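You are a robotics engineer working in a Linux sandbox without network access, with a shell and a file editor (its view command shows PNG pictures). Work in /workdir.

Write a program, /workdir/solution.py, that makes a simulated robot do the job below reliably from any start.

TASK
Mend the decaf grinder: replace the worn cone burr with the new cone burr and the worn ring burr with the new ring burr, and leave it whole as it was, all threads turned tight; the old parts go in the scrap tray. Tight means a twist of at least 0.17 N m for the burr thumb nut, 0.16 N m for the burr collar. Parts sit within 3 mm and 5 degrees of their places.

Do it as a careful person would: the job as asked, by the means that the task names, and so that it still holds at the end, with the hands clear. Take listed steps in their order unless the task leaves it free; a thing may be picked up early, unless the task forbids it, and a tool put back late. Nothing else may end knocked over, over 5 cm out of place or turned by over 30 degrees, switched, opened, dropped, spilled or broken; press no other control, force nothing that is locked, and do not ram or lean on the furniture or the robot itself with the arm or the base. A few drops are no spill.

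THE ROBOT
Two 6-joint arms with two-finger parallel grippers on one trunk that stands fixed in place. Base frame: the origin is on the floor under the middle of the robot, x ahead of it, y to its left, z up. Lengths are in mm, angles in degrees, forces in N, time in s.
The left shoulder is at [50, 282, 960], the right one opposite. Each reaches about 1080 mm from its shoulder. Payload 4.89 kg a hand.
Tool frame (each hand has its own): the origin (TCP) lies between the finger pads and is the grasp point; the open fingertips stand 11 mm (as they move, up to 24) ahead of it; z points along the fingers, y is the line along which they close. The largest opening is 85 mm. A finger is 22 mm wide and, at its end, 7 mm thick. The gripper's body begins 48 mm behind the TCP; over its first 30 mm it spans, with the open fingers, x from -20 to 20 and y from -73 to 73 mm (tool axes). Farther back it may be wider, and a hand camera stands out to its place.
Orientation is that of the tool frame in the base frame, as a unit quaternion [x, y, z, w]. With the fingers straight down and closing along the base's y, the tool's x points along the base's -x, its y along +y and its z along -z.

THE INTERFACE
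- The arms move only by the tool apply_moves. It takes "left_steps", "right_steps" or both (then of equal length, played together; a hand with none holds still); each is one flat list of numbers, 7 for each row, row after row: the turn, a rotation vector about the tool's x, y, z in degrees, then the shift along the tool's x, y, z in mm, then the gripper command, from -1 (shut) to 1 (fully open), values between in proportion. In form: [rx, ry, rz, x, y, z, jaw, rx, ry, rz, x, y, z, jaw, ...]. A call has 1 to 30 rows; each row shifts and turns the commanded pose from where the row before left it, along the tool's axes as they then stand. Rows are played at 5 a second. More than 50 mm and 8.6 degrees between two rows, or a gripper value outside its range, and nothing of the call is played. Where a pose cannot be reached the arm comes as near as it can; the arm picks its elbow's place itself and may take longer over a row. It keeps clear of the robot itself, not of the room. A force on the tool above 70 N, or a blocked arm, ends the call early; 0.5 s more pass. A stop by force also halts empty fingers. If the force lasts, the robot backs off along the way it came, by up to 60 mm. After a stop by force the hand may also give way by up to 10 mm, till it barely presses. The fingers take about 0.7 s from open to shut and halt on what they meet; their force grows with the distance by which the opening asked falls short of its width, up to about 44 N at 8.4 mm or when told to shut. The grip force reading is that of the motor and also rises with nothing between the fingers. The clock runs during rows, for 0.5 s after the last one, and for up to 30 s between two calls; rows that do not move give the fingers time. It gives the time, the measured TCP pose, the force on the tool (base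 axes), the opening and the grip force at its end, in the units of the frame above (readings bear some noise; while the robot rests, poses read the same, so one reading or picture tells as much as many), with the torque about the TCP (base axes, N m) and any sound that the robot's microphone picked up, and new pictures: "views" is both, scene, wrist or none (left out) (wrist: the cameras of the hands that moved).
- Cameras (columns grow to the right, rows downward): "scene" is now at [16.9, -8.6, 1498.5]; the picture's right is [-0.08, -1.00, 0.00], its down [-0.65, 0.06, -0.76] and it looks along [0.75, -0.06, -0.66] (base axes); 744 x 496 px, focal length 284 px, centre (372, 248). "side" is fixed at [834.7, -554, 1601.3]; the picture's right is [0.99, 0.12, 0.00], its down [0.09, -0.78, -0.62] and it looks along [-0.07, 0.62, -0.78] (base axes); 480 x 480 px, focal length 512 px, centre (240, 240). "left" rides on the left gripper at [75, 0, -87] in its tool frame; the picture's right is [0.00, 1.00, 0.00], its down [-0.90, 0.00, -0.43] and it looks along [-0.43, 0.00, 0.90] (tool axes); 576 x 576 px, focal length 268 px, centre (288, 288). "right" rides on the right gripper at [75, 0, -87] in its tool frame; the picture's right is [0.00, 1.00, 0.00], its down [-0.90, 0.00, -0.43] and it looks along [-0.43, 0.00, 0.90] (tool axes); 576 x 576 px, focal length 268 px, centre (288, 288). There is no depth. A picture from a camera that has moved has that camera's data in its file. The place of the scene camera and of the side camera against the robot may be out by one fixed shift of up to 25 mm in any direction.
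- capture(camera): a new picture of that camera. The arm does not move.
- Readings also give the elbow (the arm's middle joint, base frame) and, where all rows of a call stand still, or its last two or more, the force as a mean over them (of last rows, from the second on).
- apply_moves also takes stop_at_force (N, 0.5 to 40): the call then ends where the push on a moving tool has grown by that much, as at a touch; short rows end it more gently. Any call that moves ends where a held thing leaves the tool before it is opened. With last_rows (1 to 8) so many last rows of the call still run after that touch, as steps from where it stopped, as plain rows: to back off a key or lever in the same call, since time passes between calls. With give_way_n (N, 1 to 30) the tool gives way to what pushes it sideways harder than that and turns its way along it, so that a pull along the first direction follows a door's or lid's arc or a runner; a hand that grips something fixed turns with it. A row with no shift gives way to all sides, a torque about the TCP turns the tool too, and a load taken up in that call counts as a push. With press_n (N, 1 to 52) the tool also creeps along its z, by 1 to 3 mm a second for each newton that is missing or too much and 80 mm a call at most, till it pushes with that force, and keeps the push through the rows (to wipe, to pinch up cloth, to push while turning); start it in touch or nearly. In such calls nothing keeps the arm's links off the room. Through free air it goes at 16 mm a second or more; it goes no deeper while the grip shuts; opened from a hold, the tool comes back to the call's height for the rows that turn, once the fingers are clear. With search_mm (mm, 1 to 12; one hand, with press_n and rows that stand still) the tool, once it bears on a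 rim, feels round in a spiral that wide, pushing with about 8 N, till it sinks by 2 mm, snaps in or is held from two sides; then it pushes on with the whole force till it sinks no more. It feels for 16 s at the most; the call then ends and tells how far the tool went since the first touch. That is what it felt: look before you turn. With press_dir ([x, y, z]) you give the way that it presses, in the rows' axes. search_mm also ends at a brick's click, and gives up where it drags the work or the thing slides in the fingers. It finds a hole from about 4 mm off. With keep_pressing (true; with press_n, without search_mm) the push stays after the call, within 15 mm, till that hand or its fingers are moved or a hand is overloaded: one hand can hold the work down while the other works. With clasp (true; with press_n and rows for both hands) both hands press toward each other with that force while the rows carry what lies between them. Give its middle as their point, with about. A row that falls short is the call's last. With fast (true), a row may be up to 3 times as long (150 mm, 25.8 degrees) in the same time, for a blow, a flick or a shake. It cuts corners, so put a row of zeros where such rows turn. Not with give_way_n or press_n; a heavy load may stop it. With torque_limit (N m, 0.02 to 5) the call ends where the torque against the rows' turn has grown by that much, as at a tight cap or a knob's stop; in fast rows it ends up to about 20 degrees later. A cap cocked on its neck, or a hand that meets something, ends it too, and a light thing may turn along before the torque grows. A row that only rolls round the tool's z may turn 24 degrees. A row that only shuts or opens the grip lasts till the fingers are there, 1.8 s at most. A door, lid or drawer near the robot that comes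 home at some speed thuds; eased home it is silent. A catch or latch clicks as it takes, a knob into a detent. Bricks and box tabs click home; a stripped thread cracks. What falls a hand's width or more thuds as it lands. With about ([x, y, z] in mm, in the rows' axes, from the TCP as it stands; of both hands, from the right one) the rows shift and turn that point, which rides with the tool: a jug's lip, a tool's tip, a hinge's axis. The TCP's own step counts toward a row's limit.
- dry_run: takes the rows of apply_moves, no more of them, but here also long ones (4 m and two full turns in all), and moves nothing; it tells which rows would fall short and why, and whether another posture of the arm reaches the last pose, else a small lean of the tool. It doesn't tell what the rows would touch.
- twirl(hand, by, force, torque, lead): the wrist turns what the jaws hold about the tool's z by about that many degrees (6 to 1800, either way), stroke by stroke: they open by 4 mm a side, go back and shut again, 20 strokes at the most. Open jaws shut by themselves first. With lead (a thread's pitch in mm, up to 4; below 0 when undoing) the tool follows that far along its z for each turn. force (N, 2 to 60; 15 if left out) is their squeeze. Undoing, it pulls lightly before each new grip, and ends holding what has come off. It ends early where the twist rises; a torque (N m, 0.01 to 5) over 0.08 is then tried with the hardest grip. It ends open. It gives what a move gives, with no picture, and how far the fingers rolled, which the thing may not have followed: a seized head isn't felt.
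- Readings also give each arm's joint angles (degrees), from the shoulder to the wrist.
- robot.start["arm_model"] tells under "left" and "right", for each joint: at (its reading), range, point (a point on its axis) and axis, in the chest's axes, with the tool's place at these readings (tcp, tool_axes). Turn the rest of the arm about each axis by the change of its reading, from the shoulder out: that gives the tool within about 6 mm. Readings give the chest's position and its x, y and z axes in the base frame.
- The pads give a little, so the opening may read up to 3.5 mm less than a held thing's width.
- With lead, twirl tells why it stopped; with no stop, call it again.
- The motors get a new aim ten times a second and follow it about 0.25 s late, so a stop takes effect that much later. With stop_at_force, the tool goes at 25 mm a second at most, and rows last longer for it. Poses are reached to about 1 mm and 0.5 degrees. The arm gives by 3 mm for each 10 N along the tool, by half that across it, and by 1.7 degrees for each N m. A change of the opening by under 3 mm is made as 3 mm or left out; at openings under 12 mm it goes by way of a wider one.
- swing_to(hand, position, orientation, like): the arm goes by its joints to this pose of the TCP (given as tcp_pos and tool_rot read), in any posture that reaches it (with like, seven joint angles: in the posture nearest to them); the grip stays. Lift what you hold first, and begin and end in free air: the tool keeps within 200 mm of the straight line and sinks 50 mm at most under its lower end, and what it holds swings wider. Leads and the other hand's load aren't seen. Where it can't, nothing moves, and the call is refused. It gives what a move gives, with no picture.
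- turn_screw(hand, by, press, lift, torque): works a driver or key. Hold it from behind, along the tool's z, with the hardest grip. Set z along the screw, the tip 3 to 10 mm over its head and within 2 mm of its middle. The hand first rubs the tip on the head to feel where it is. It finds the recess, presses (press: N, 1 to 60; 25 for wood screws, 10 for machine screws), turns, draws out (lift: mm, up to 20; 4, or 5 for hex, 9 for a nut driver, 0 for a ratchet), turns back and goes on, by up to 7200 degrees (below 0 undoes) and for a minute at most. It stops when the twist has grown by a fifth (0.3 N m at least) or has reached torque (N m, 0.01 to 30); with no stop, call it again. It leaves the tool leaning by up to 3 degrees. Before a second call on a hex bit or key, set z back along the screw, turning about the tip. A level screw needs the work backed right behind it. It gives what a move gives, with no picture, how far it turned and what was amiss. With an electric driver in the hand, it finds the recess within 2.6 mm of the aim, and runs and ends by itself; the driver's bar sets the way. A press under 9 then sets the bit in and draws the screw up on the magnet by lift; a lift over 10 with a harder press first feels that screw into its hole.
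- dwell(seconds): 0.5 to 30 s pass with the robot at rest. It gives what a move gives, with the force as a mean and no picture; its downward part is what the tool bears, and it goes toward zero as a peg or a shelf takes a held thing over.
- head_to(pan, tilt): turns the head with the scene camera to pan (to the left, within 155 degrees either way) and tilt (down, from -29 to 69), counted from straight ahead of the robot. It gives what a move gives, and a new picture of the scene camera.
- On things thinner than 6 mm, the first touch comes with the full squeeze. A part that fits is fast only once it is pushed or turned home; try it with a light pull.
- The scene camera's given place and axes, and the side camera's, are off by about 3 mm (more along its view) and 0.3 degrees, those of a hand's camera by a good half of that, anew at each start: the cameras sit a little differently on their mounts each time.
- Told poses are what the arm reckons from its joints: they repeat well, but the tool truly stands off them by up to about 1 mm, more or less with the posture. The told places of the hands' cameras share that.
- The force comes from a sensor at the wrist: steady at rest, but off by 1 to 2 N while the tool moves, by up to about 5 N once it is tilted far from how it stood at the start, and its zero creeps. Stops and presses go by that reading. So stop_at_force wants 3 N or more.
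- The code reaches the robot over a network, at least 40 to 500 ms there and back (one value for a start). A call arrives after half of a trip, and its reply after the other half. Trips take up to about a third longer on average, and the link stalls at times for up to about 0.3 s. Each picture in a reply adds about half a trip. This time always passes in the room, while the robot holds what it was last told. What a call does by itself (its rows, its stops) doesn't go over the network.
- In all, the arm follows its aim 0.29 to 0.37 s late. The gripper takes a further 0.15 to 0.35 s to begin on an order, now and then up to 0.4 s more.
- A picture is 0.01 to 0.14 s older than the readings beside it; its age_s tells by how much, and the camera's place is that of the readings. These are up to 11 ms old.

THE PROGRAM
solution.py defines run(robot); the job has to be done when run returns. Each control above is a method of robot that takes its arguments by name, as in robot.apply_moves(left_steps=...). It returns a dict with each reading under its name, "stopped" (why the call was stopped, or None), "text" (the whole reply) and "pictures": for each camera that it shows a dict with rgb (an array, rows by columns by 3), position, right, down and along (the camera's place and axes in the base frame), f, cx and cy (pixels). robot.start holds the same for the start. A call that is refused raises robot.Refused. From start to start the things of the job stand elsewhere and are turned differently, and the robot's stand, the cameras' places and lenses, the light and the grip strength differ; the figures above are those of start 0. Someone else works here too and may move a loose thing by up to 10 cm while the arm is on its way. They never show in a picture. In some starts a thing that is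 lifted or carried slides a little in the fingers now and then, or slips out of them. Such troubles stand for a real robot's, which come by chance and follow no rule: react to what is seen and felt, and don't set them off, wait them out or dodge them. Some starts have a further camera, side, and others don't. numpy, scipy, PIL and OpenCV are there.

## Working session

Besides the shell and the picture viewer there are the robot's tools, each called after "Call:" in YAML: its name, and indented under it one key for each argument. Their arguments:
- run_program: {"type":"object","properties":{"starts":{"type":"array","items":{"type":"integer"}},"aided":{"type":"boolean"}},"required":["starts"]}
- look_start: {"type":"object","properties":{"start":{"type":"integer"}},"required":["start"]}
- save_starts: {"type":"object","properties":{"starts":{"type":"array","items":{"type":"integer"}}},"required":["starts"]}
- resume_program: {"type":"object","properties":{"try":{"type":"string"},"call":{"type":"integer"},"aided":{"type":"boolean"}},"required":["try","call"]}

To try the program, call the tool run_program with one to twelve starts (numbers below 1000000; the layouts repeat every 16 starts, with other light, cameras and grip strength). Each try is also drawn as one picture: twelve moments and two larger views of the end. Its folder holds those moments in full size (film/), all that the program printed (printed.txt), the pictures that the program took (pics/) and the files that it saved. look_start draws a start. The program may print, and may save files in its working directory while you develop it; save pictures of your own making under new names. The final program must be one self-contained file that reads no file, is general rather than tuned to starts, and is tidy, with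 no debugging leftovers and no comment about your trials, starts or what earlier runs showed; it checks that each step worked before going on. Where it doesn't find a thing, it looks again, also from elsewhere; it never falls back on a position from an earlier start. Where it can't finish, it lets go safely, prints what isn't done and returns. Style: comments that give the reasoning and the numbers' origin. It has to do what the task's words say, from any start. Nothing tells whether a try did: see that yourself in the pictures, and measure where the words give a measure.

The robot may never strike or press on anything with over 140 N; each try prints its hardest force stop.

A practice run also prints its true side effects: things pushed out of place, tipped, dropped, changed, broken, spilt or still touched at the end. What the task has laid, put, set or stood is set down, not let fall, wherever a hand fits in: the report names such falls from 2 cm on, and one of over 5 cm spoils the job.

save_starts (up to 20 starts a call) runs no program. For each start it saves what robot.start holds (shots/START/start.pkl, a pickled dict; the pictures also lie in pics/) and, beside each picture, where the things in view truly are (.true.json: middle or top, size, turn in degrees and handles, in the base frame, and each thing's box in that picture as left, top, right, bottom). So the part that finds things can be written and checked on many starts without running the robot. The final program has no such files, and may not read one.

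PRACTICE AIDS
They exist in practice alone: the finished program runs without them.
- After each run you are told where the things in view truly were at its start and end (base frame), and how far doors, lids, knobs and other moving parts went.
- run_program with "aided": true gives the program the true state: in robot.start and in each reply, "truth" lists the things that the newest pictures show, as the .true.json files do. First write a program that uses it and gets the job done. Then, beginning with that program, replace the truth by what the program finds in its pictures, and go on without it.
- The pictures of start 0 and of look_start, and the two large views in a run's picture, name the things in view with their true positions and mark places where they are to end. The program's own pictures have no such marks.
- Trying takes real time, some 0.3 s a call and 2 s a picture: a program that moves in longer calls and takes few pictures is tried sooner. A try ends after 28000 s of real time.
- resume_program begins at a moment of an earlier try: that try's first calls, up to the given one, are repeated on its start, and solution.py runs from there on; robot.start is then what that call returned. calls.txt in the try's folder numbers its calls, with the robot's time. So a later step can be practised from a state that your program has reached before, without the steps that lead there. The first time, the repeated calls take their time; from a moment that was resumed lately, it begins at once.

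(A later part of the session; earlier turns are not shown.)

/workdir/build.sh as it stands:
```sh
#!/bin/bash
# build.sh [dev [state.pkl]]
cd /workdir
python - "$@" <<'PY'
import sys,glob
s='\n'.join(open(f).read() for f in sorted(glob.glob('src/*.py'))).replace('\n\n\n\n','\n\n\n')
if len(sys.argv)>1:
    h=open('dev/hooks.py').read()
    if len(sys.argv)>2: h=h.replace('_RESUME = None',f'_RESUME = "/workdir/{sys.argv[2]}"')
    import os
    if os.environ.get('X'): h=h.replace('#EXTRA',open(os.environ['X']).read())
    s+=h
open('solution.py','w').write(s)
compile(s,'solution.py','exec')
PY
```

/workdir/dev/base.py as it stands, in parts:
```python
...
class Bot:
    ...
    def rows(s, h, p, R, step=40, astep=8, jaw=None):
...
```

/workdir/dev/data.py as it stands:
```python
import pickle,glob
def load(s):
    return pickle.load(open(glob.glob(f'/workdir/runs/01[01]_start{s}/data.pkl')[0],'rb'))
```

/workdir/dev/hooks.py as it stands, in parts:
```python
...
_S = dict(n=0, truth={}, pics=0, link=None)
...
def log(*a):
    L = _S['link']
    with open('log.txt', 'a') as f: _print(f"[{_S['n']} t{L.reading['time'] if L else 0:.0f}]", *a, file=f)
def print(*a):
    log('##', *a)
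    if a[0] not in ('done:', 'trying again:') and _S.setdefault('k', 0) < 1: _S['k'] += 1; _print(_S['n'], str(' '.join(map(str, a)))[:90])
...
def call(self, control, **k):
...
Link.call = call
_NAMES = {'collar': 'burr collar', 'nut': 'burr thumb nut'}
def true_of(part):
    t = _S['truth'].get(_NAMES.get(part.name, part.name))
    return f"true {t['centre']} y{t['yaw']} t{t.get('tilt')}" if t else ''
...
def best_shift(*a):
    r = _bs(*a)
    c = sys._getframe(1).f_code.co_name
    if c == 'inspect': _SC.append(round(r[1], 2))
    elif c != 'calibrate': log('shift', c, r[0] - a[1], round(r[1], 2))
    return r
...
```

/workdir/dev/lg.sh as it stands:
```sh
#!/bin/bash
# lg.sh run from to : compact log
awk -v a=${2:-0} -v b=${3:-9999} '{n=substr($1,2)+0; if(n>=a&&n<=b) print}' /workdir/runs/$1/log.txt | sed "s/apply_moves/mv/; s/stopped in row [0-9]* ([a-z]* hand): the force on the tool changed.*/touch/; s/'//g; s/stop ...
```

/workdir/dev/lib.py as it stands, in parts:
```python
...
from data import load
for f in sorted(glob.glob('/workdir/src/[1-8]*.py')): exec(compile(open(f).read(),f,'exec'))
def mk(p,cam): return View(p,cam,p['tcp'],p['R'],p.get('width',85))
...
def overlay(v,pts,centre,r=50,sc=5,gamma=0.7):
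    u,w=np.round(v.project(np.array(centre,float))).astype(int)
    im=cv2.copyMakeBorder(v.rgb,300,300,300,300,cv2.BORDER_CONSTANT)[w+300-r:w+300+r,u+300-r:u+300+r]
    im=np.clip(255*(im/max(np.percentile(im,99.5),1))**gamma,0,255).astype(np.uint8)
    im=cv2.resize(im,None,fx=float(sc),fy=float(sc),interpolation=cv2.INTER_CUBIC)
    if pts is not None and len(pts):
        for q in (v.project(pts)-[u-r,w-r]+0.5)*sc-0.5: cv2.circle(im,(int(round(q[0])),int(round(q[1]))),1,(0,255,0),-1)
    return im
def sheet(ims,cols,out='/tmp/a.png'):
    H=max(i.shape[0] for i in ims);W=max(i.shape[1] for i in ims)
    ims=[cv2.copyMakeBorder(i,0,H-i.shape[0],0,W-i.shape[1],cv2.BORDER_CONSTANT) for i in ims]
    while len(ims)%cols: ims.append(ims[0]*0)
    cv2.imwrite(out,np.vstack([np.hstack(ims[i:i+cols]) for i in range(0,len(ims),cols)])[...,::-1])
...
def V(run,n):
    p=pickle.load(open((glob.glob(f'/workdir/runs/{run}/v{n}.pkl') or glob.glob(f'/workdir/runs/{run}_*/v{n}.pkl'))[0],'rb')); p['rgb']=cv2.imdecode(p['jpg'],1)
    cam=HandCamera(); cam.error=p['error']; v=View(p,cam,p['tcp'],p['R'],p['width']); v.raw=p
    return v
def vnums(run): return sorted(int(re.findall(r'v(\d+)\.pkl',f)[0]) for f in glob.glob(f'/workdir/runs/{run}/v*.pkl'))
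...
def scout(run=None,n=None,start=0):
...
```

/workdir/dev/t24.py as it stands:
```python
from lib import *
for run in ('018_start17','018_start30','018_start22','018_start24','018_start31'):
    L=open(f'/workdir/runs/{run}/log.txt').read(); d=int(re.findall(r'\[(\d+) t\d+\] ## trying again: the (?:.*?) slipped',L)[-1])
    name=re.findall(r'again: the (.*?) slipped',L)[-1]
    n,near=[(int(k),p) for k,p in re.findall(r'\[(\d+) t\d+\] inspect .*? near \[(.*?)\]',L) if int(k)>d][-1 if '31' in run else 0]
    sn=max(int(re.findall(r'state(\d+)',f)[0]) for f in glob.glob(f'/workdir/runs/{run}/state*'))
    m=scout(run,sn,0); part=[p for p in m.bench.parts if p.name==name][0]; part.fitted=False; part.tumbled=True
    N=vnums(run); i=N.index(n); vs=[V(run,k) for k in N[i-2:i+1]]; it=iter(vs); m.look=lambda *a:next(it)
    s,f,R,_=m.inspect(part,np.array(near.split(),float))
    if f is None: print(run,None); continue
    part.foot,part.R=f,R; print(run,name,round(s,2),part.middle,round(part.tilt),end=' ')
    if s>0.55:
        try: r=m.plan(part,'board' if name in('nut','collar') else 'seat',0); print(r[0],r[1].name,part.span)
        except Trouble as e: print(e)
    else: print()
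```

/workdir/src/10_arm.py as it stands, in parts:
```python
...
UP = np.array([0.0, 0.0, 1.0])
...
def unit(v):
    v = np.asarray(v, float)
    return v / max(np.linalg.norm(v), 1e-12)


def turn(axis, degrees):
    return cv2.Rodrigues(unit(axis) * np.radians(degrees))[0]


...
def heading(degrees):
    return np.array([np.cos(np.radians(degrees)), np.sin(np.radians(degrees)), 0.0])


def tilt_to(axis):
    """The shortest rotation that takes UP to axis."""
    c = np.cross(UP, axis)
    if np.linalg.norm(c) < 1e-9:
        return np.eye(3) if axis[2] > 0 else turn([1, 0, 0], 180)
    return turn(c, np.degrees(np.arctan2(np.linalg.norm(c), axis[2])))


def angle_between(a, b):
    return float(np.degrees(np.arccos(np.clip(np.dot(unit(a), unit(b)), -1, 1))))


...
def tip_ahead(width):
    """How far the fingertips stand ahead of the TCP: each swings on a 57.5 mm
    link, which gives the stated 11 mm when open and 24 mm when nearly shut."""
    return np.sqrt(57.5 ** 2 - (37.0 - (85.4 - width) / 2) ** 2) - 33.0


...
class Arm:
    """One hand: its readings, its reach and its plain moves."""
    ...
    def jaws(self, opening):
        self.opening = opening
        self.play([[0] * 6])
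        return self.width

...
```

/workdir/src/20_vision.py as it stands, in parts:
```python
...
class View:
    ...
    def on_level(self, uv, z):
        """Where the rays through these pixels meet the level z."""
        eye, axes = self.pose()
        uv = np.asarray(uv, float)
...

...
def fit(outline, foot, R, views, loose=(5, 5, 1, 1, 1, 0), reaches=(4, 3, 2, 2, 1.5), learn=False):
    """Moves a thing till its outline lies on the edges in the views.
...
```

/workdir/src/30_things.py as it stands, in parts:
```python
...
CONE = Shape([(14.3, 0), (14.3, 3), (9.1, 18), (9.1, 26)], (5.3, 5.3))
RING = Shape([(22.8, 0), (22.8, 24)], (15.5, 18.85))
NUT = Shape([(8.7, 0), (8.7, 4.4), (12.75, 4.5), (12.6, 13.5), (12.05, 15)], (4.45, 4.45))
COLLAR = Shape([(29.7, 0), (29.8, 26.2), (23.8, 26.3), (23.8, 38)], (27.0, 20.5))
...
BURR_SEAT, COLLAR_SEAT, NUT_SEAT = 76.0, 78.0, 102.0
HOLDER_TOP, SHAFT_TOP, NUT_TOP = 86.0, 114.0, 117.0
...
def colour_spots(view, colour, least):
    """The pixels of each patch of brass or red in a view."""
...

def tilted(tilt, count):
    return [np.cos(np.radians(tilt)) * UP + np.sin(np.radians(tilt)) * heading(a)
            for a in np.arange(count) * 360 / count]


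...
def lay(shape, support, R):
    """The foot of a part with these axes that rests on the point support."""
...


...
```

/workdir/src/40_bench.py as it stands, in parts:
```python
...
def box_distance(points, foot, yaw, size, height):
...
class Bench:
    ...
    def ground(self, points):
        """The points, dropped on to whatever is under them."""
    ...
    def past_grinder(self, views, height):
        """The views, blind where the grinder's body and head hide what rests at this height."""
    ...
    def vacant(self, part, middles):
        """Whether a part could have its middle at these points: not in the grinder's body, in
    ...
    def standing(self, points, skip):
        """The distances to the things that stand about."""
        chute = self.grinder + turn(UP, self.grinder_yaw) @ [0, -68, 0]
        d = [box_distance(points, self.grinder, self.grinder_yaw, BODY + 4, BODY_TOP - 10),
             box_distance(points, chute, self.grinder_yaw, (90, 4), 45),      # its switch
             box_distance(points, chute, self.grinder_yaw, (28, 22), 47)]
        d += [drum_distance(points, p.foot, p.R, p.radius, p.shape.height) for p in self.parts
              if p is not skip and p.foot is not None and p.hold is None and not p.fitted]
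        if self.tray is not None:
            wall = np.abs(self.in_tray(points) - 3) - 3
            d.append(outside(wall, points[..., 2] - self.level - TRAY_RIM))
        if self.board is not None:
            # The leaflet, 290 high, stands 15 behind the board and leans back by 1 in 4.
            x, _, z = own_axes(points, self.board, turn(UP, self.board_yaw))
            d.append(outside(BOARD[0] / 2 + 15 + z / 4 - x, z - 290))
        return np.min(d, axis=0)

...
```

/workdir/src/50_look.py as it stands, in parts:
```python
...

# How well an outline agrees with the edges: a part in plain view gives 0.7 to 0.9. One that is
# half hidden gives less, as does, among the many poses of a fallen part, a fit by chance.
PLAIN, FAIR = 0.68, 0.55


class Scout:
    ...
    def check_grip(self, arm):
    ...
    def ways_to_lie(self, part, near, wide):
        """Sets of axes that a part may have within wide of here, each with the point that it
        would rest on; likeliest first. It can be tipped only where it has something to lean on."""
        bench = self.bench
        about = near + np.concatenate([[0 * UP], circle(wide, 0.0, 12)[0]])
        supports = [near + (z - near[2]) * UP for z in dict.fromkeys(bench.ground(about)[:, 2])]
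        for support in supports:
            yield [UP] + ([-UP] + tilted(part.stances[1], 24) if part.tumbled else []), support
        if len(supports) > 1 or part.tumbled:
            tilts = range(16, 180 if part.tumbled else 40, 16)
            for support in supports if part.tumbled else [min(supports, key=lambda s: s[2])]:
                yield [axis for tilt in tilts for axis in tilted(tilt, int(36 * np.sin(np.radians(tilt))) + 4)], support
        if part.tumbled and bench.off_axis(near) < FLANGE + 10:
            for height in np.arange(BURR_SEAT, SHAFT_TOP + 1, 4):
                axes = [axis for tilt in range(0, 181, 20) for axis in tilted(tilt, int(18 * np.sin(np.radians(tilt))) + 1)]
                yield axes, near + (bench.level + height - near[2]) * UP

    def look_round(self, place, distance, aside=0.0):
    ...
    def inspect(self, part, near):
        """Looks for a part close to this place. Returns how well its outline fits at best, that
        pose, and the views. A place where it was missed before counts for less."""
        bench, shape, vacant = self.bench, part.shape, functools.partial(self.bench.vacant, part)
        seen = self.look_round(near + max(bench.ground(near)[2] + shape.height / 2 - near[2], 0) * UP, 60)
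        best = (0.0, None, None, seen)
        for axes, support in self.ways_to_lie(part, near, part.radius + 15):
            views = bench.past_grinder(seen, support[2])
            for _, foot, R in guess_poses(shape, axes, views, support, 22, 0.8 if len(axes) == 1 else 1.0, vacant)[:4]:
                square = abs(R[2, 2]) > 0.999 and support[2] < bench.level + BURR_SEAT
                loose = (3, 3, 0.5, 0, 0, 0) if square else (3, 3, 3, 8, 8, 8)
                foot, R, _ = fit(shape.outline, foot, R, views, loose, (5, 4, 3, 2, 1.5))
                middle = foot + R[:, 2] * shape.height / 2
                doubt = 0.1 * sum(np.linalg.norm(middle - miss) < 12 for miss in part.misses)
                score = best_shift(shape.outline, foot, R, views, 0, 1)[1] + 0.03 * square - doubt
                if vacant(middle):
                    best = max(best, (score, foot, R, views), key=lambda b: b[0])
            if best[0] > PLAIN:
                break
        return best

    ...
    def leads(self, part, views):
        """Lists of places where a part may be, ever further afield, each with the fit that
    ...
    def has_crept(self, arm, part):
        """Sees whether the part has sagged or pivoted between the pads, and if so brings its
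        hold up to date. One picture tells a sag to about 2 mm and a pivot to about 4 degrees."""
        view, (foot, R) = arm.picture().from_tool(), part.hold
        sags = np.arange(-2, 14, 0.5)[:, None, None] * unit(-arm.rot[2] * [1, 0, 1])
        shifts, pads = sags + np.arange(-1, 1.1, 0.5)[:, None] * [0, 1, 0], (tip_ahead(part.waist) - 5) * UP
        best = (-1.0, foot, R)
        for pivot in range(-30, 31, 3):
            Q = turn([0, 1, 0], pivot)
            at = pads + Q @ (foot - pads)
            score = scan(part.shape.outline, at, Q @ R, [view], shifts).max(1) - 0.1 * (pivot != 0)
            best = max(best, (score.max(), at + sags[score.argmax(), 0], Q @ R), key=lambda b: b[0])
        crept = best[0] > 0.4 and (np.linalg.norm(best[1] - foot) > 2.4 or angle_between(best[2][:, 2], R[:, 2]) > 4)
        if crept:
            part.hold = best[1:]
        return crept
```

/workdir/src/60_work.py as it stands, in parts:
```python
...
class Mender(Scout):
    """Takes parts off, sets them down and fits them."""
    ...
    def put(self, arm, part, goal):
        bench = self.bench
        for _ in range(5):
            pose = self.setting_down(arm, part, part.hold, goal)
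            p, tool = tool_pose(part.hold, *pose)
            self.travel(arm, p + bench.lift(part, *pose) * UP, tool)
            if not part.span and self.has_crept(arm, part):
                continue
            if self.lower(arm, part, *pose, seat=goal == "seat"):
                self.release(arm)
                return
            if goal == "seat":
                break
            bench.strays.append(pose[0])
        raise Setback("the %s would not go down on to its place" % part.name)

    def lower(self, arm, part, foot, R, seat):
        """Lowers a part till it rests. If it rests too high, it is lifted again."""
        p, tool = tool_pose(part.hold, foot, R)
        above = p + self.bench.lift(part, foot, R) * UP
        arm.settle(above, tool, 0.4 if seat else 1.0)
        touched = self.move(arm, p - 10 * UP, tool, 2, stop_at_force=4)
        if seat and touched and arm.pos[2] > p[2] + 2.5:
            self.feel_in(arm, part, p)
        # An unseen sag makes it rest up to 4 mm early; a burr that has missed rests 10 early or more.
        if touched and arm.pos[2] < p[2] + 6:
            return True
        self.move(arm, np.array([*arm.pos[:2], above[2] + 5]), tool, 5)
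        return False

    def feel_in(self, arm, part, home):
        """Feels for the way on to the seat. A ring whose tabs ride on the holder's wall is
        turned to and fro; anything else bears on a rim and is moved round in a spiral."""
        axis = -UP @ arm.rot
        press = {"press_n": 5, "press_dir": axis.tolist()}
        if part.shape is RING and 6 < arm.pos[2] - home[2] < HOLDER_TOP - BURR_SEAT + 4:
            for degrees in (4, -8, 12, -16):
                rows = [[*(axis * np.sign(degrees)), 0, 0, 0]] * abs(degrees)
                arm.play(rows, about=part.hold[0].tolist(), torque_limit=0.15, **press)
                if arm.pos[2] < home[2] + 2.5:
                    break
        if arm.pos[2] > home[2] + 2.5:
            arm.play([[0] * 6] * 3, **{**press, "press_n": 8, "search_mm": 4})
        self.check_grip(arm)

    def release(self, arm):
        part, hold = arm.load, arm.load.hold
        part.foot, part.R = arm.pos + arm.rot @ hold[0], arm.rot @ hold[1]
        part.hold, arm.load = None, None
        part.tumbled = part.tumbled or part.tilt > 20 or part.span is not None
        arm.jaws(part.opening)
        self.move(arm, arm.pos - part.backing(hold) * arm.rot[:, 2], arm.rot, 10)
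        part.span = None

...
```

```bash
cd /workdir; W=200 dev/lg.sh 019_start36 466 760 | grep -v "shift check_gr" | cut -c1-170 | awk 'NR<=16 || /did not|plan|pick|lower/' | head -34
cat > dev/t21.py <<'E'
from lib import *
ims=[]
for run,n,c,tl in (('019_start35',318,[876,38.5,779],180),('019_start35',286,[894,1,779],0)):
    N=vnums(run); i=N.index(n); vs=[V(run,k) for k in N[i-2:i+1]]
    for v in vs: ims.append(overlay(v,None,c,r=40,sc=4))
    for ax in (UP,-UP):
        R=tilt_to(ax); f=lay(NUT,np.array([c[0],c[1],771.4]),R)
        for lz in (0.5,0.1):
            f2,R2,met=fit(NUT.outline,f,R,vs,(3,3,lz,0,0,0),(5,4,3,2,1.5))
            print(tl,ax[2],lz,f2-f,round(met,2),round(best_shift(NUT.outline,f2,R2,vs,0,1)[1],2))
sheet(ims,3)
E
cd dev; python t21.py
```

```text
[467 t1352] gauge nut 0.38 q 0.79 true [805.0, -37.0, 881.0] y47.0 t0
[469 t1355] ## done: screw the nut tight
[469 t1355] ===== deliver new ring burr seat
[476 t1370] measure_yaw -71.9 board [833.8 1.7 771.6] -0.2 tray [ 799.3 -203.6 771.6] 180.0 worker right
[482 t1383] inspect new ring burr near [791.8 207.8 783.5] 0.80 [0.77] [791.9 207.8 783.8] tilt 0 true [790.0, 207.0, 784.0] y50.0 t0
[482 t1383] find_tabs 49.0 x2.2
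[482 t1383] plan new ring burr -> seat by right span None [ 4.1 -0. 37.3] pivot -15.0 to [806.1 -37.2 847.6] tilt 0
[486 t1391] shift pick [0.6 0.3 0. ] 0.88
[494 t1404] pick new ring burr w 46.1 [ 3.5 -0. 37.3] pivot -15.0
[498 t1410] has_crept new ring burr False [ 3.5 -0. 37.3] pivot -15.0 mid [805.8 -36.9 902.8] true [806.0, -39.0, 903.0] y109.0 t0
[504 t1422] mv {saf4} [806.2, -42.8, 894.6] F [0.0, 1.4, 2.2] T 0.05 w 46.1 | touch
[508 t1433] mv {torque_limit: 0.15, press_n: 5} [806.0, -42.4, 893.5] F [-0.2, 2.3, 0.9] T 0.03 w 46.1 | stopped in row 14 (right hand): the torque grew by the amount ask
[509 t1438] mv {press_n: 8, search_mm: 4} [805.5, -39.7, 890.2] F [-0.2, 2.4, 2.5] T 0.09 w 46.1 | stopped in row 3 (right hand): it sank and bears again, or is held fro 
[509 t1438] lower new ring burr True at [806.1 -37.2 847.6] off [-0.8 4. 5.7]
[518 t1456] measure_yaw -71.9 board [833.8 1.7 771.6] -0.2 tray [ 799.3 -203.6 771.6] 180.0 worker right
[524 t1470] inspect new ring burr near [805.3 -33.2 865.3] 0.46 [0.43] 
[655 t1946] plan new ring burr -> relay by right span None [-10.9 0. 16.8] pivot 115.0 to [777.6 88.5 794.4] tilt 90
[663 t1992] shift pick [2.7 0.6 0. ] 0.48
[668 t2002] ## trying again: the fingers did not close on the new ring burr
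[752 t2411] plan new ring burr -> seat by right span None [ 0. 0. 33.9] pivot 0.0 to [806.4 -37. 847.6] tilt 0
[755 t2444] shift pick [0.3 0.3 0. ] 0.81
[759 t2453] pick new ring burr w 46.1 [ 0.6 0. 34.7] pivot 0.0
180 1.0 0.5 [-0.35  0.78 -1.32] 0.46 0.76
180 1.0 0.1 [-0.37  0.69 -0.03] 0.48 0.71
180 -1.0 0.5 [-0.32  0.9   0.3 ] 0.65 0.74
180 -1.0 0.1 [-0.21  0.96  0.05] 0.64 0.74
0 1.0 0.5 [-0.18  0.95  0.38] 0.83 0.83
0 1.0 0.1 [-0.09  1.    0.1 ] 0.82 0.83
0 -1.0 0.5 [-0.02  0.7   0.56] 0.35 0.49
0 -1.0 0.1 [0.   0.81 0.01] 0.37 0.48
```

View /tmp/a.png

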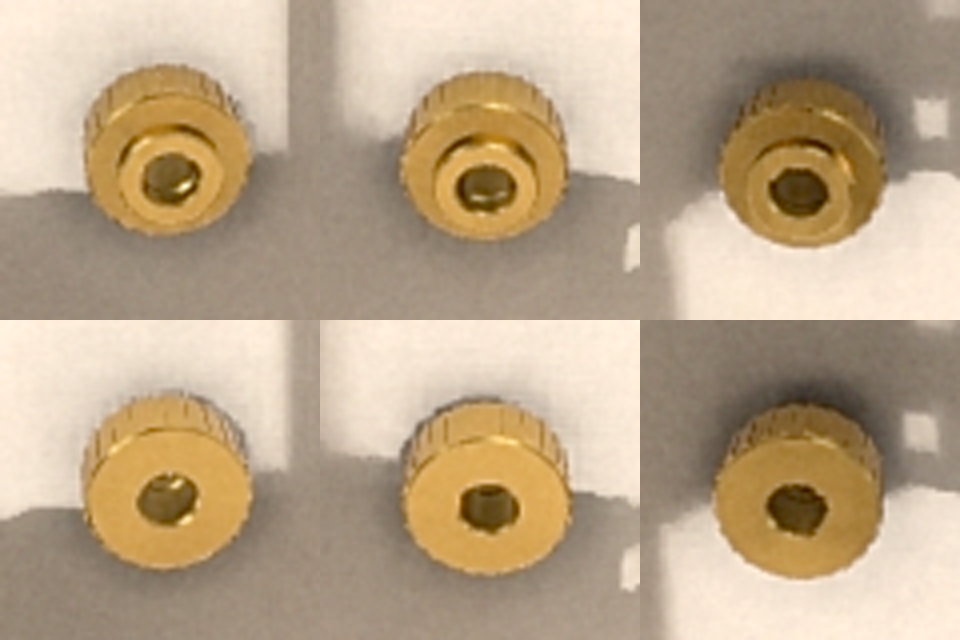

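```bash
cd /workdir; W=200 dev/lg.sh 019_start36 524 752 | grep -E "inspect|cand" | sed 's/new ring burr//' | cut -c1-150 | awk '/true|cand/' | head -12
cat > dev/t25.py <<'E'
# dataset of refined poses for tumbled inspections
from lib import *
import lib
out=[]
NM={'collar':'burr collar','nut':'burr thumb nut'}
runs=sorted(glob.glob('/workdir/runs/01[89]_*'))[int(sys.argv[1])::2]
for path in runs:
    run=path.split('/')[-1]; L=open(path+'/log.txt').read(); N=vnums(run)
    states=sorted(int(re.findall(r'state(\d+)',f)[0]) for f in glob.glob(path+'/state*'))
    slips=[(int(n),nm) for n,nm in re.findall(r'\[(\d+) t\d+\] ## trying again: the (.*?) slipped',L)]
    kt=kf=0
    for n,name,near in re.findall(r'\[(\d+) t\d+\] inspect (.*?) near \[(.*?)\]',L):
        n=int(n); near=np.array(near.split(),float)
        if not any(s<n and nm==name for s,nm in slips): continue
        i=N.index(n); vs=[V(run,k) for k in N[i-2:i+1]]
        T=[t for v in vs for t in v.raw['truth'] or [] if t['name']==NM.get(name,name)]
        here=bool(T) and np.linalg.norm(np.array(T[0]['centre'])[:2]-near[:2])<25
        if here: kt+=1
        else: kf+=1
        if (kt if here else kf)>(4 if here else 2): continue
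        m=scout(run,max(s for s in states if s<n),0); part=[p for p in m.bench.parts if p.name==name][0]; part.fitted=False; part.tumbled=True
        it=iter(vs); m.look=lambda *a:next(it); rec=[]
        _f=lib.fit
        def fit(o,f,R,v,loose,*a):
            if loose[3]==0: loose=(3,3,0.25,0,0,0)
            r=_f(o,f,R,v,loose,*a); mid=r[0]+r[1][:,2]*part.shape.height/2
            if m.bench.vacant(part,mid): rec.append((best_shift(o,r[0],r[1],v,0,1)[1],r[2],mid,angle_between(r[1][:,2],UP),loose[3]==0))
            return r
        lib.fit=fit; lib.PLAIN=0.68
        try: m.inspect(part,near)
        finally: lib.fit=_f
        out.append((run,n,name,T[0] if T else None,here,rec))
        pickle.dump(out,open(f'/tmp/ds{sys.argv[1]}.pkl','wb'))
E
sed -i 's#src/\[1-8\]\*.py#src/[1-8]*.py#' dev/lib.py; cd dev; for i in 0 1; do (OMP_NUM_THREADS=1 nohup python t25.py $i > /tmp/o$i.txt 2>&1 &) ; done; sleep 5; for k in $(seq 185); do pgrep -f t25.py >/dev/null || break; sleep 3; done; cat /tmp/o[01].txt; pgrep -f t25.py
```

```text
[535 t1491] candidates  [[805.0, -27.0, 854.0], [876.0, -351.0, 773.0], [799.0, 382.0, 773.0], [824.0, -352.0, 773.0]] true [805.0, -36.0, 865.0] y112
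[574 t1596] candidates  [[873.0, -339.0, 782.0], [961.0, -277.0, 773.0], [851.0, -337.0, 782.0], [944.0, -351.0, 773.0]] true [805.0, -36.0, 865.0] y1
[621 t1796] candidates  [[760.0, -234.0, 794.0], [874.0, -378.0, 773.0], [655.0, 324.0, 773.0], [859.0, 294.0, 773.0]] true [805.0, -36.0, 865.0] y112
[627 t1836] inspect  near [ 760.1 -234.5 794.4] 0.53 [0.53, 0.5, 0.49] [ 760.7 -224.7 797.2] tilt 96 true [805.0, -36.0, 865.0] y112.0 t9
[689 t2075] candidates  [[765.0, -185.0, 798.0], [765.0, -206.0, 794.0], [759.0, -234.0, 794.0], [654.0, -44.0, 773.0]] true [805.0, -36.0, 865.0] y11
[726 t2282] candidates  [[735.0, -232.0, 794.0], [809.0, -28.0, 854.0], [735.0, -196.0, 794.0], [885.0, -360.0, 782.0]] true [805.0, -36.0, 865.0] y11
[740 t2367] inspect  near [809.4 -28. 853.6] 0.70 [0.7, 0.64, 0.53] [806.4 -35.5 864.7] tilt 8 true [805.0, -36.0, 865.0] y112.0 t9
[752 t2411] inspect  near [806.4 -35.5 864.7] 0.69 [0.69, 0.66, 0.61] [806.3 -35.6 864.6] tilt 8 true [805.0, -36.0, 865.0] y112.0 t9
7087
7089
```

```bash
cd /workdir; pgrep -f t25.py; cat /tmp/o[01].txt; grep -hE "lower (new|nut|collar).* at \[[0-9. -]* 8[4-9][0-9]\.?[0-9]*\]" runs/01[4689]_*/log.txt | awk '{print $4,$5,$(NF-2),$(NF-1),$NF}' | tr -d '[]' | awk '{k=$1" "($1=="new"?$2:""); a[k]=a[k]" "$NF} END{for(k in a)print k":"a[k]}'; grep -c "search_mm" runs/01[4689]_*/log.txt | grep -v ":0"
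```

```text
new cone: 0.1 0.5 0.1 0.9 -0. 0.7 0.5 0. 0.7 -2.3 0.3 0.2 0.5 0.1 0.3 0.2 -0.1 0.4 0.7
new ring: -0.1 -1.3 2.5 0.5 0. 2.2 2.3 1.3 -0.2 0.3 0.5 5.7 1. -0.1 -0.5 0.5 0.8 0. 0.3
nut : -1.2 -0.7 0.6 -0.6 -1.7 0.4 -1.6 1.6 -0.2 -0.2 0.6 0.4 -0.2 0.5 0.5 0.4 -9.3 -9. 0.2 -0.5 0.8
collar : 0.3 0.6 0.4 0. 0.1 0.3 0.7 0.3 1.4 -0.4 0.2 1. 0.6 0.3 1.5 1.3 0.2 0.3
runs/014_start0/log.txt:1
runs/014_start1/log.txt:1
runs/014_start13/log.txt:1
runs/014_start2/log.txt:1
runs/014_start7/log.txt:1
runs/016_start12/log.txt:1
runs/016_start4/log.txt:1
runs/018_start27/log.txt:2
runs/019_start32/log.txt:2
runs/019_start33/log.txt:1
runs/019_start35/log.txt:2
runs/019_start36/log.txt:1
runs/019_start38/log.txt:2
runs/019_start40/log.txt:2
runs/019_start41/log.txt:2
```

```bash
cd /workdir; for r in 016_start12 016_start4 018_start27 019_start32 019_start33 019_start38 019_start40 019_start41; do W=400 dev/lg.sh $r | grep -B3 -A1 "search_mm" | grep -E "has_crept|mv|lower" | sed -E 's/.*has_crept (.*) (True|False) .* mid (\[.*\]) true (\[.*\]) (y[-0-9]*).*/C \1 \2 \3 \4 \5/; s/.* mv \{([^}]*)\} (\[[^]]*\]).*/\1 \2/; s/.*lower .* (True|False) at .* off/L \1/; s/torque_limit: 0.15, press_n: 5/TURN/; s/press_n: 8, search_mm: 4/SPIRAL/' | tr '\n' ';' | sed 's/;C /\nC /g' | cut -c1-230; echo; done
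cat > dev/t26.py <<'E'
import pickle,numpy as np
D=sum((pickle.load(open(f'/tmp/ds{i}.pkl','rb')) for i in (0,1)),[])
print(len(D))
tr=[];fa=[]
for run,n,name,T,here,rec in D:
    good=[r for r in rec if T and np.linalg.norm(r[2]-T['centre'])<4.5 and abs(r[3]-T['tilt'])<15]
    bad=[r for r in rec if not any(r is g for g in good)]
    g=max(good,key=lambda r:r[0]+r[1]) if good else None; b=max(bad,key=lambda r:r[0]+r[1]) if bad else None
    f=lambda r:f"{r[0]:.2f}/{r[1]:.2f}t{r[3]:.0f}" if r else '-'
    if here and (not g or g[0]<0.72 or (b and b[0]>g[0]-0.1)): print(run[2:3]+run[9:],n,name[:8],f"t{T['tilt']}",f(g),'|',f(b))
    if g: tr.append(g[:2])
    if not here and b: fa.append(b[:2])
tr,fa=np.array(tr),np.array(fa); np.set_printoptions(precision=2)
print(len(tr),np.percentile(tr,[0,10,50],axis=0).T,len(fa),np.percentile(fa,[50,90,100],axis=0).T)
for w in (0,.25,.5): print(w,np.sort(tr@[1-w,w])[:5],np.sort(fa@[1-w,w])[-5:])
E
python dev/t26.py
```

```text
C new cone burr False [880.9 -58.6 904.4] [881.0, -59.0, 905.0] y-138;saf4 [878.4, -58.4, 913.9];SPIRAL [878.7, -59.8, 889.0];L True [ 0.8 -0.9 0. ];

C nut False [802.9 -37.4 898.3] [804.0, -37.0, 898.0] y-68;saf4 [803.6, -37.4, 911.5];SPIRAL [804.1, -37.8, 908.6];L True [ 1.4 -0.1 -0.2];

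C new cone burr False [790.2 -42. 904.3] [789.0, -42.0, 904.0] y72;saf4 [789.5, -42.9, 910.0];SPIRAL [789.5, -44.5, 890.9];L True [ 1.3 -1.2 0.4]
C nut False [790.2 -41.8 898.4] [789.0, -42.0, 898.0] y-118;saf4 [790.0, -42.4, 913.3];SPIRAL [791.5, -43.0, 908.6];L True [ 0.8 -1. -0.2];

C new ring burr False [844.8 -64.1 902.9] [844.0, -64.0, 903.0] y127;saf4 [845.9, -63.7, 887.5];SPIRAL [846.2, -62.3, 882.0];L True [ 0.2 0.9 -0.2]
C collar False [845.5 -63.9 909.7] [845.0, -64.0, 910.0] y-60;saf4 [846.4, -63.8, 895.2];SPIRAL [845.4, -62.7, 886.3];L True [-0.4 1.2 1.4];

C new cone burr True [ 812.8 -117.2 902. ] [812.0, -117.0, 904.0] y122
C new cone burr False [ 811.6 -116.4 903.4] [811.0, -117.0, 906.0] y122;saf4 [816.7, -115.2, 915.8];SPIRAL [818.1, -114.9, 890.6];L True [ 1.1 -0.2 -2.3];

C nut False [811.5 -26.9 897.4] [813.0, -26.0, 898.0] y-64;saf4 [811.1, -27.4, 912.2];SPIRAL [810.6, -27.5, 907.4];L True [-0.6 -0.4 -0.5]
C collar False [810.9 -26.8 909.4] [812.0, -26.0, 911.0] y-67;saf4 [810.8, -26.7, 893.9];SPIRAL [810.7, -27.4, 883.8];L True [ 0. -0.4 0.3];

C new cone burr False [823.6 -44.9 904.1] [824.0, -45.0, 904.0] y154;saf4 [822.4, -45.6, 913.9];SPIRAL [821.9, -46.6, 890.4];L True [-0. -1.2 0.2]
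C collar False [823.2 -43.8 909.7] [823.0, -44.0, 910.0] y-91;saf4 [822.8, -44.6, 895.5];SPIRAL [822.5, -46.5, 886.9];L True [-0.4 -1.6 1.5];

C new cone burr False [ 897.8 -101.4 903.5] [898.0, -101.0, 903.0] y177;saf4 [895.7, -102.2, 915.4];SPIRAL [894.4, -101.7, 890.5];L True [-0.8 0.2 -0.1]
C collar False [ 899. -100.7 909.7] [899.0, -100.0, 911.0] y-108;saf4 [895.7, -102.0, 893.9];SPIRAL [893.4, -99.1, 886.3];L True [-3.1 2.2 1.3];

80
830 196 nut t96 0.58/0.54t96 | 0.38/0.32t93
936 315 nut t0 0.71/0.69t0 | 0.51/0.32t180
938 549 new ring t0 0.67/0.64t0 | 0.55/0.42t30
938 561 new ring t0 0.65/0.59t0 | 0.53/0.42t20
940 268 new cone t46 0.66/0.68t45 | 0.46/0.52t98
940 277 new cone t46 0.71/0.69t46 | 0.41/0.47t63
940 308 new cone t0 0.57/0.63t0 | 0.42/0.41t98
817 174 collar t30 0.70/0.45t24 | 0.55/0.37t32
817 202 collar t30 0.69/0.50t22 | 0.56/0.36t32
831 209 worn con t0 0.68/0.57t0 | 0.45/0.41t105
831 345 new cone t103 0.60/0.66t103 | 0.44/0.48t63
933 288 new cone t46 0.69/0.75t45 | 0.38/0.37t0
933 318 new cone t0 0.56/0.66t0 | 0.43/0.44t66
933 340 new cone t0 0.55/0.63t0 | 0.40/0.42t98
935 318 nut t180 0.74/0.65t180 | 0.75/0.47t0
935 582 nut t180 0.76/0.71t180 | 0.80/0.62t0
935 590 nut t180 0.75/0.72t180 | 0.78/0.61t0
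939 264 new cone t0 0.62/0.72t0 | 0.44/0.45t70
939 280 new cone t0 0.60/0.69t0 | 0.46/0.46t70
939 298 new cone t0 0.59/0.69t0 | 0.48/0.61t14
939 367 new cone t0 0.60/0.71t0 | 0.46/0.47t70
47 [[0.55 0.59 0.75]
 [0.44 0.58 0.74]] 33 [[0.32 0.46 0.62]
 [0.3  0.41 0.51]]
0 [0.55 0.56 0.57 0.58 0.59] [0.45 0.46 0.49 0.55 0.62]
0.25 [0.57 0.57 0.58 0.59 0.62] [0.42 0.43 0.48 0.5  0.6 ]
0.5 [0.56 0.57 0.58 0.59 0.6 ] [0.42 0.43 0.45 0.47 0.57]
```

```bash
cd /workdir/dev; cat > t27.py <<'E'
from lib import *
import collections
NM={'collar':'burr collar','nut':'burr thumb nut'}; SH={'collar':COLLAR,'nut':NUT,'cone':CONE,'ring':RING}
res=collections.defaultdict(list)
for path in sorted(glob.glob('/workdir/runs/019_*')):
    run=path.split('/')[-1]; L=open(path+'/log.txt').read(); N=vnums(run); seen=set()
    for n,name,sc,mid,tl,tt in re.findall(r'\[(\d+) t\d+\] inspect (.*?) near \[.*?\] ([\d.]+) \[.*?\] \[(.*?)\] tilt (\d+) true .* t(\d+)',L):
        mid=np.array(mid.split(),float); key=(name,tt)
        if int(tt) not in (0,180) or abs(int(tl)-int(tt))>3 or key in seen or mid[2]>800: continue
        seen.add(key); sh=SH[name.split()[1] if ' ' in name else name]
        i=N.index(int(n)); vs=[V(run,k) for k in N[i-2:i+1]]; o=[]
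        m=scout(run,min(int(re.findall(r'state(\d+)',f)[0]) for f in glob.glob(path+'/state*')),0); vs=m.bench.past_grinder(vs,772)
        for ax in (UP,-UP):
            R=tilt_to(ax); f=lay(sh,m.bench.ground(mid),R); f=best_shift(sh.outline,f,R,vs,4,0.5)[0]
            f,R,met=fit(sh.outline,f,R,vs,(3,3,0.25,0,0,0),(5,4,3,2,1.5)); o.append((best_shift(sh.outline,f,R,vs,0,1)[1]+met)/2)
        res[key].append(o)
for k,v in res.items():
    v=np.array(v); print(k,len(v),'up',np.sort(v[:,0])[[0,len(v)//2]],'inv',np.sort(v[:,1])[[len(v)//2,-1]],'least gap %.2f'%(v[:,0]-v[:,1]).min())
E
timeout 570 python t27.py
```

```text
('new ring burr', '0') 12 up [0.73 0.8 ] inv [0.59 0.7 ] least gap 0.15
('new cone burr', '0') 12 up [0.24 0.76] inv [0.28 0.33] least gap -0.00
('collar', '0') 12 up [0.75 0.81] inv [0.38 0.43] least gap 0.38
('worn ring burr', '0') 12 up [0.71 0.8 ] inv [0.59 0.62] least gap 0.18
('nut', '0') 12 up [0.76 0.8 ] inv [0.4  0.43] least gap 0.36
('worn cone burr', '0') 12 up [0.75 0.82] inv [0.2  0.28] least gap 0.48
('collar', '180') 1 up [0.37 0.37] inv [0.79 0.79] least gap -0.42
```

```bash
cd /workdir; W=190 dev/lg.sh 019_start42 | grep -E "new cone" | head -9; cat > dev/t21.py <<'E'
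from lib import *
run='019_start42'; L=open(f'/workdir/runs/{run}/log.txt').read(); N=vnums(run); ims=[]
for n in re.findall(r'\[(\d+) t\d+\] inspect new cone',L)[:1]:
    i=N.index(int(n)); ims+=[overlay(V(run,k),None,[853,265,779],r=80,sc=2) for k in N[i-2:i+1]]
sheet(ims,3)
E
cd dev; python t21.py
```

```text
[110 t283] candidates new cone burr [[853.0, 265.0, 778.0], [653.0, 229.0, 772.0], [709.0, 224.0, 772.0], [790.0, -295.0, 788.0]] true [853.0, 265.0, 779.0] y163.0 t32
[119 t327] inspect new cone burr near [853. 265.2 778.1] 0.77 [0.77, 0.77, 0.66] [852.3 264.7 778.3] tilt 32 true [853.0, 265.0, 779.0] y163.0 t32
[266 t921] ===== deliver new cone burr seat
[277 t943] inspect new cone burr near [852.3 264.7 778.3] 0.77 [0.77, 0.77, 0.68] [852.5 265.1 778.3] tilt 31 true [853.0, 265.0, 779.0] y162.0 t31
[277 t943] plan new cone burr -> relay by left span None [ 0. 0. 42.4] pivot 0.0 to [774.4 41.1 771.5] tilt 0
[291 t977] pick new cone burr w 19.2 [ 0.3 0. 42.4] pivot 0.0
[295 t985] has_crept new cone burr False [ 0.3 0. 42.4] pivot 0.0 mid [774.7 42.1 799.5] true [775.0, 42.0, 800.0] y138.0 t2
[296 t988] lower new cone burr True at [774.4 41.1 771.5] off [-0. -0.5 0.6]
[309 t1013] inspect new cone burr near [774.4 40.7 785.1] 0.79 [0.76] [774.7 41.5 784.9] tilt 0 true [774.0, 41.0, 785.0] y136.0 t0
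```

View /tmp/a.png

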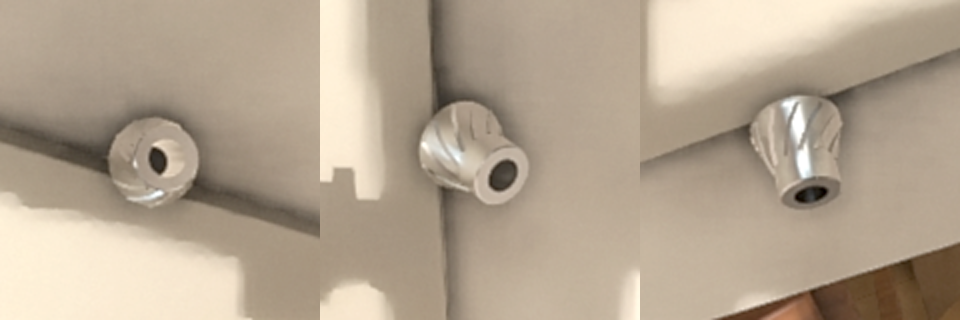

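```bash
cd /workdir/dev; cat > t28.py <<'E'
from lib import *
for run in ('019_start32','019_start35','019_start37','019_start39','019_start41','019_start42'):
    path='/workdir/runs/'+run; sn=min(int(re.findall(r'state(\d+)',f)[0]) for f in glob.glob(path+'/state*'))
    m=scout(run,sn,0); b=m.bench; R=turn(UP,b.grinder_yaw); P=[]
    for n in vnums(run)[:60]:
        v=V(run,n); eye=(v.eye-b.grinder)@R
        if eye[1]>-110 or eye[2]>280: continue
        for s in colour_spots(v,'red',25):
            if len(s)>1500: continue
            ray=(v.on_level(s,v.eye[2]-100)-v.eye)@R; q=eye+ray*((-63-eye[1])/ray[:,1:2])
            c=q.mean(0)
            if abs(c[0])<55 and 0<c[2]<70: P.append([*np.percentile(q[:,0],[1,99]),*np.percentile(q[:,2],[1,99])])
    print(run,len(P),np.median(P,0) if P else None)
E
python t28.py
```

```text
019_start32 10 [27.99 41.24 20.72 36.38]
019_start35 10 [28.25 41.27 21.37 36.72]
019_start37 1 [28.94 41.96 23.98 40.28]
019_start39 11 [29.03 43.1  21.38 36.78]
019_start41 5 [27.66 38.23 23.31 37.52]
019_start42 0 None
```

```bash
cd /workdir; cp -r src backup/src_019; python - <<'E'
def sub(f,a,b,n=1):
    s=open(f).read(); assert s.count(a)>=1,(f,a); assert n==0 or s.count(a)==n,(f,a,s.count(a)); open(f,'w').write(s.replace(a,b))
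T='src/30_things.py';B='src/40_bench.py';L='src/50_look.py';W='src/60_work.py'
sub(B,'''        chute = self.grinder + turn(UP, self.grinder_yaw) @ [0, -68, 0]
''','''        chute, switch = (self.grinder + turn(UP, self.grinder_yaw) @ at for at in ([0, -68, 0], [35, -64, 0]))
''')
sub(B,'''             box_distance(points, chute, self.grinder_yaw, (90, 4), 45),      # its switch
''','''             box_distance(points, switch, self.grinder_yaw, (22, 12), 45),
''')
sub(L,'''# How well an outline agrees with the edges: a part in plain view gives 0.7 to 0.9. One that is
# half hidden gives less, as does, among the many poses of a fallen part, a fit by chance.
PLAIN, FAIR = 0.68, 0.55
''','''# How well an outline agrees with the edges: a part in plain view gives 0.7 to 0.9. One that is
# half hidden gives less, as does, among the many poses of a fallen part, a fit by chance.
PLAIN, FAIR = 0.66, 0.53
''')
sub(L,'''                loose = (3, 3, 0.5, 0, 0, 0) if square else (3, 3, 3, 8, 8, 8)
                foot, R, _ = fit(shape.outline, foot, R, views, loose, (5, 4, 3, 2, 1.5))
                middle = foot + R[:, 2] * shape.height / 2
                doubt = 0.1 * sum(np.linalg.norm(middle - miss) < 12 for miss in part.misses)
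                score = best_shift(shape.outline, foot, R, views, 0, 1)[1] + 0.03 * square - doubt
                if vacant(middle):
''','''                loose = (3, 3, 0.25, 0, 0, 0) if square else (3, 3, 3, 8, 8, 8)
                foot, R, met = fit(shape.outline, foot, R, views, loose, (5, 4, 3, 2, 1.5))
                middle = foot + R[:, 2] * shape.height / 2
                score = (met + best_shift(shape.outline, foot, R, views, 0, 1)[1]) / 2 + 0.03 * square
                # Upside down, the nut shows all the edges that it does upright, and its neck too.
                score += 0.06 * (shape is NUT and R[2, 2] < -0.9)
                score -= 0.1 * sum(np.linalg.norm(middle - miss) < 12 for miss in part.misses)
                if vacant(middle):
''')
sub(L,'''            for height in np.arange(BURR_SEAT, SHAFT_TOP + 1, 4):
                axes = [axis for tilt in range(0, 181, 20) for axis in tilted(tilt, int(18 * np.sin(np.radians(tilt))) + 1)]
                yield axes, near + (bench.level + height - near[2]) * UP
''','''            for height in np.arange(BURR_SEAT, SHAFT_TOP + 1, 4):
                yield all_round([0, 10, 170, *range(20, 181, 20)], 18), near + (bench.level + height - near[2]) * UP
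''')
sub(L,'''                yield [axis for tilt in tilts for axis in tilted(tilt, int(36 * np.sin(np.radians(tilt))) + 4)], support
''','''                yield all_round(tilts, 36), support
''')
sub(L,'''yield [UP] + ([-UP] + tilted(part.stances[1], 24) if part.tumbled else []), support''','''yield all_round(part.stances if part.tumbled else [0], 20), support''')
sub(T,'''def tilted(tilt, count):
    return [np.cos(np.radians(tilt)) * UP + np.sin(np.radians(tilt)) * heading(a)
            for a in np.arange(count) * 360 / count]
''','''def all_round(tilts, density):
    """Axes with these tilts, toward all sides; about density of them for a level one."""
    axes = []
    for tilt in np.radians(tilts):
        count = 1 if np.sin(tilt) < 0.01 else int(density * np.sin(tilt)) + 4
        axes += [np.cos(tilt) * UP + np.sin(tilt) * heading(a) for a in np.arange(count) * 360 / count]
    return axes
''')
sub(L,'''            best = max(best, (score.max(), at + sags[score.argmax(), 0], Q @ R), key=lambda b: b[0])
''','''            best = max(best, (score.max(), at + max(ways[score.argmax()], 0) * sag, Q @ R), key=lambda b: b[0])
''')
sub(L,'''        sags = np.arange(-2, 14, 0.5)[:, None, None] * unit(-arm.rot[2] * [1, 0, 1])
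        shifts, pads = sags + np.arange(-1, 1.1, 0.5)[:, None] * [0, 1, 0], (tip_ahead(part.waist) - 5) * UP
        best = (-1.0, foot, R)
''','''        ways, sag = np.arange(-2, 14, 0.5), unit(-arm.rot[2] * [1, 0, 1])
        shifts = ways[:, None, None] * sag + np.arange(-1, 1.1, 0.5)[:, None] * [0, 1, 0]
        best, pads = (-1.0, foot, R), (tip_ahead(part.waist) - 5) * UP
''')
s=open(W).read()
a=s.index('    def feel_in('); b=s.index('    def release(')
s=s[:a]+'''    def feel_in(self, arm, part, home):
        """Feels for the way on to the seat. What bears on a rim is moved round in a spiral;
        a ring whose tabs then still ride on the holder's wall is turned to and fro."""
        axis = -UP @ arm.rot
        for degrees in (0, 4, -8, 12, -16, 8, 0) if part.shape is RING else (0,):
            if arm.pos[2] < home[2] + 2.5:
                break
            if degrees:
                arm.play([[*(axis * np.sign(degrees)), 0, 0, 0]] * abs(degrees), about=part.hold[0].tolist(),
                         press_n=5, press_dir=axis.tolist(), torque_limit=0.15)
            else:
                arm.play([[0] * 6] * 3, press_n=8, press_dir=axis.tolist(), search_mm=4)
            self.check_grip(arm)

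'''+s[b:]
open(W,'w').write(s)
sub(W,'''        # An unseen sag makes it rest up to 4 mm early; a burr that has missed rests 10 early or more.
        if touched and arm.pos[2] < p[2] + 6:
            return True
''','''        # An unseen sag makes it rest up to 4 mm early. A part that has missed or jams rests earlier,
        # and a nut that is the wrong way up slides down the shaft.
        if touched and -5 < arm.pos[2] - p[2] < (4.5 if seat else 6):
            return True
''')
sub(W,'''                self.release(arm)
                return
            if goal == "seat":
                break
''','''                self.release(arm)
                if goal == "seat":
                    part.foot, part.R = pose
                return
            if goal == "seat":
                part.tumbled = True
                break
''')
E
cat > dev/x4.py <<'E'
# emulated slip-out: the jaws open at a random row of the carry
_put = Mender.put; _play = Arm.play
def play(self, rows, **o):
    k = _S.get('at_row')
    if k is not None and self.load and not o:
        if k < len(rows):
            _S['at_row'] = None; part = self.load
            steps = [float(v) for i, row in enumerate(rows[:min(k + 5, 30)]) for v in (*row, -1.0 if i < k else min(1.0, (part.waist + 12) / 42.5 - 1))]
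            self.link.call('apply_moves', **{self.name + '_steps': steps})
            _play(self, [[0, 0, 0, 0, 0, -10]] * 3); self.jaws(0); self.link.call('dwell', seconds=2); self.link.call('capture', camera=self.name)
            log('DROP', part.name, 'hand', self.pos, true_of(part))
            return 'slip'
        _S['at_row'] = k - len(rows)
    return _play(self, rows, **o)
Arm.play = play
def put(self, arm, part, goal):
    rng = _S.setdefault('rng', np.random.default_rng(int(abs(self.bench.grinder[1]) * 1000)))
    which = _S.setdefault('which', set(rng.choice(8, 2, replace=False).tolist()))
    order = [('collar', 'board'), ('worn ring burr', 'tray'), ('nut', 'board'), ('worn cone burr', 'tray'), ('new cone burr', 'seat'), ('nut', 'seat'), ('new ring burr', 'seat'), ('collar', 'seat')]
    k = order.index((part.name, goal)) if (part.name, goal) in order else -1
    if k in which:
        which.discard(k); _S['at_row'] = int(rng.integers(1, 6) if k < 4 else rng.integers(2, 11))
    try: return _put(self, arm, part, goal)
    finally: _S['at_row'] = None
Mender.put = put
E
cd dev; python t24.py; cd ..; X=dev/x4.py ./build.sh dev
```

```text
018_start17 collar 0.58 [ 800.19 -111.5   878.97] 22 board right None
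018_start30 nut 0.56 [769.12 -93.19 855.05] 96 board left None
018_start22 collar 0.34 [776.09 -56.91 871.87] 91 
018_start24 worn cone burr 0.45 [ 802.48 -117.72  784.05] 106 
018_start31 new cone burr 0.64 [762.39 110.65 784.75] 103 relay left 32.32864324853645
```

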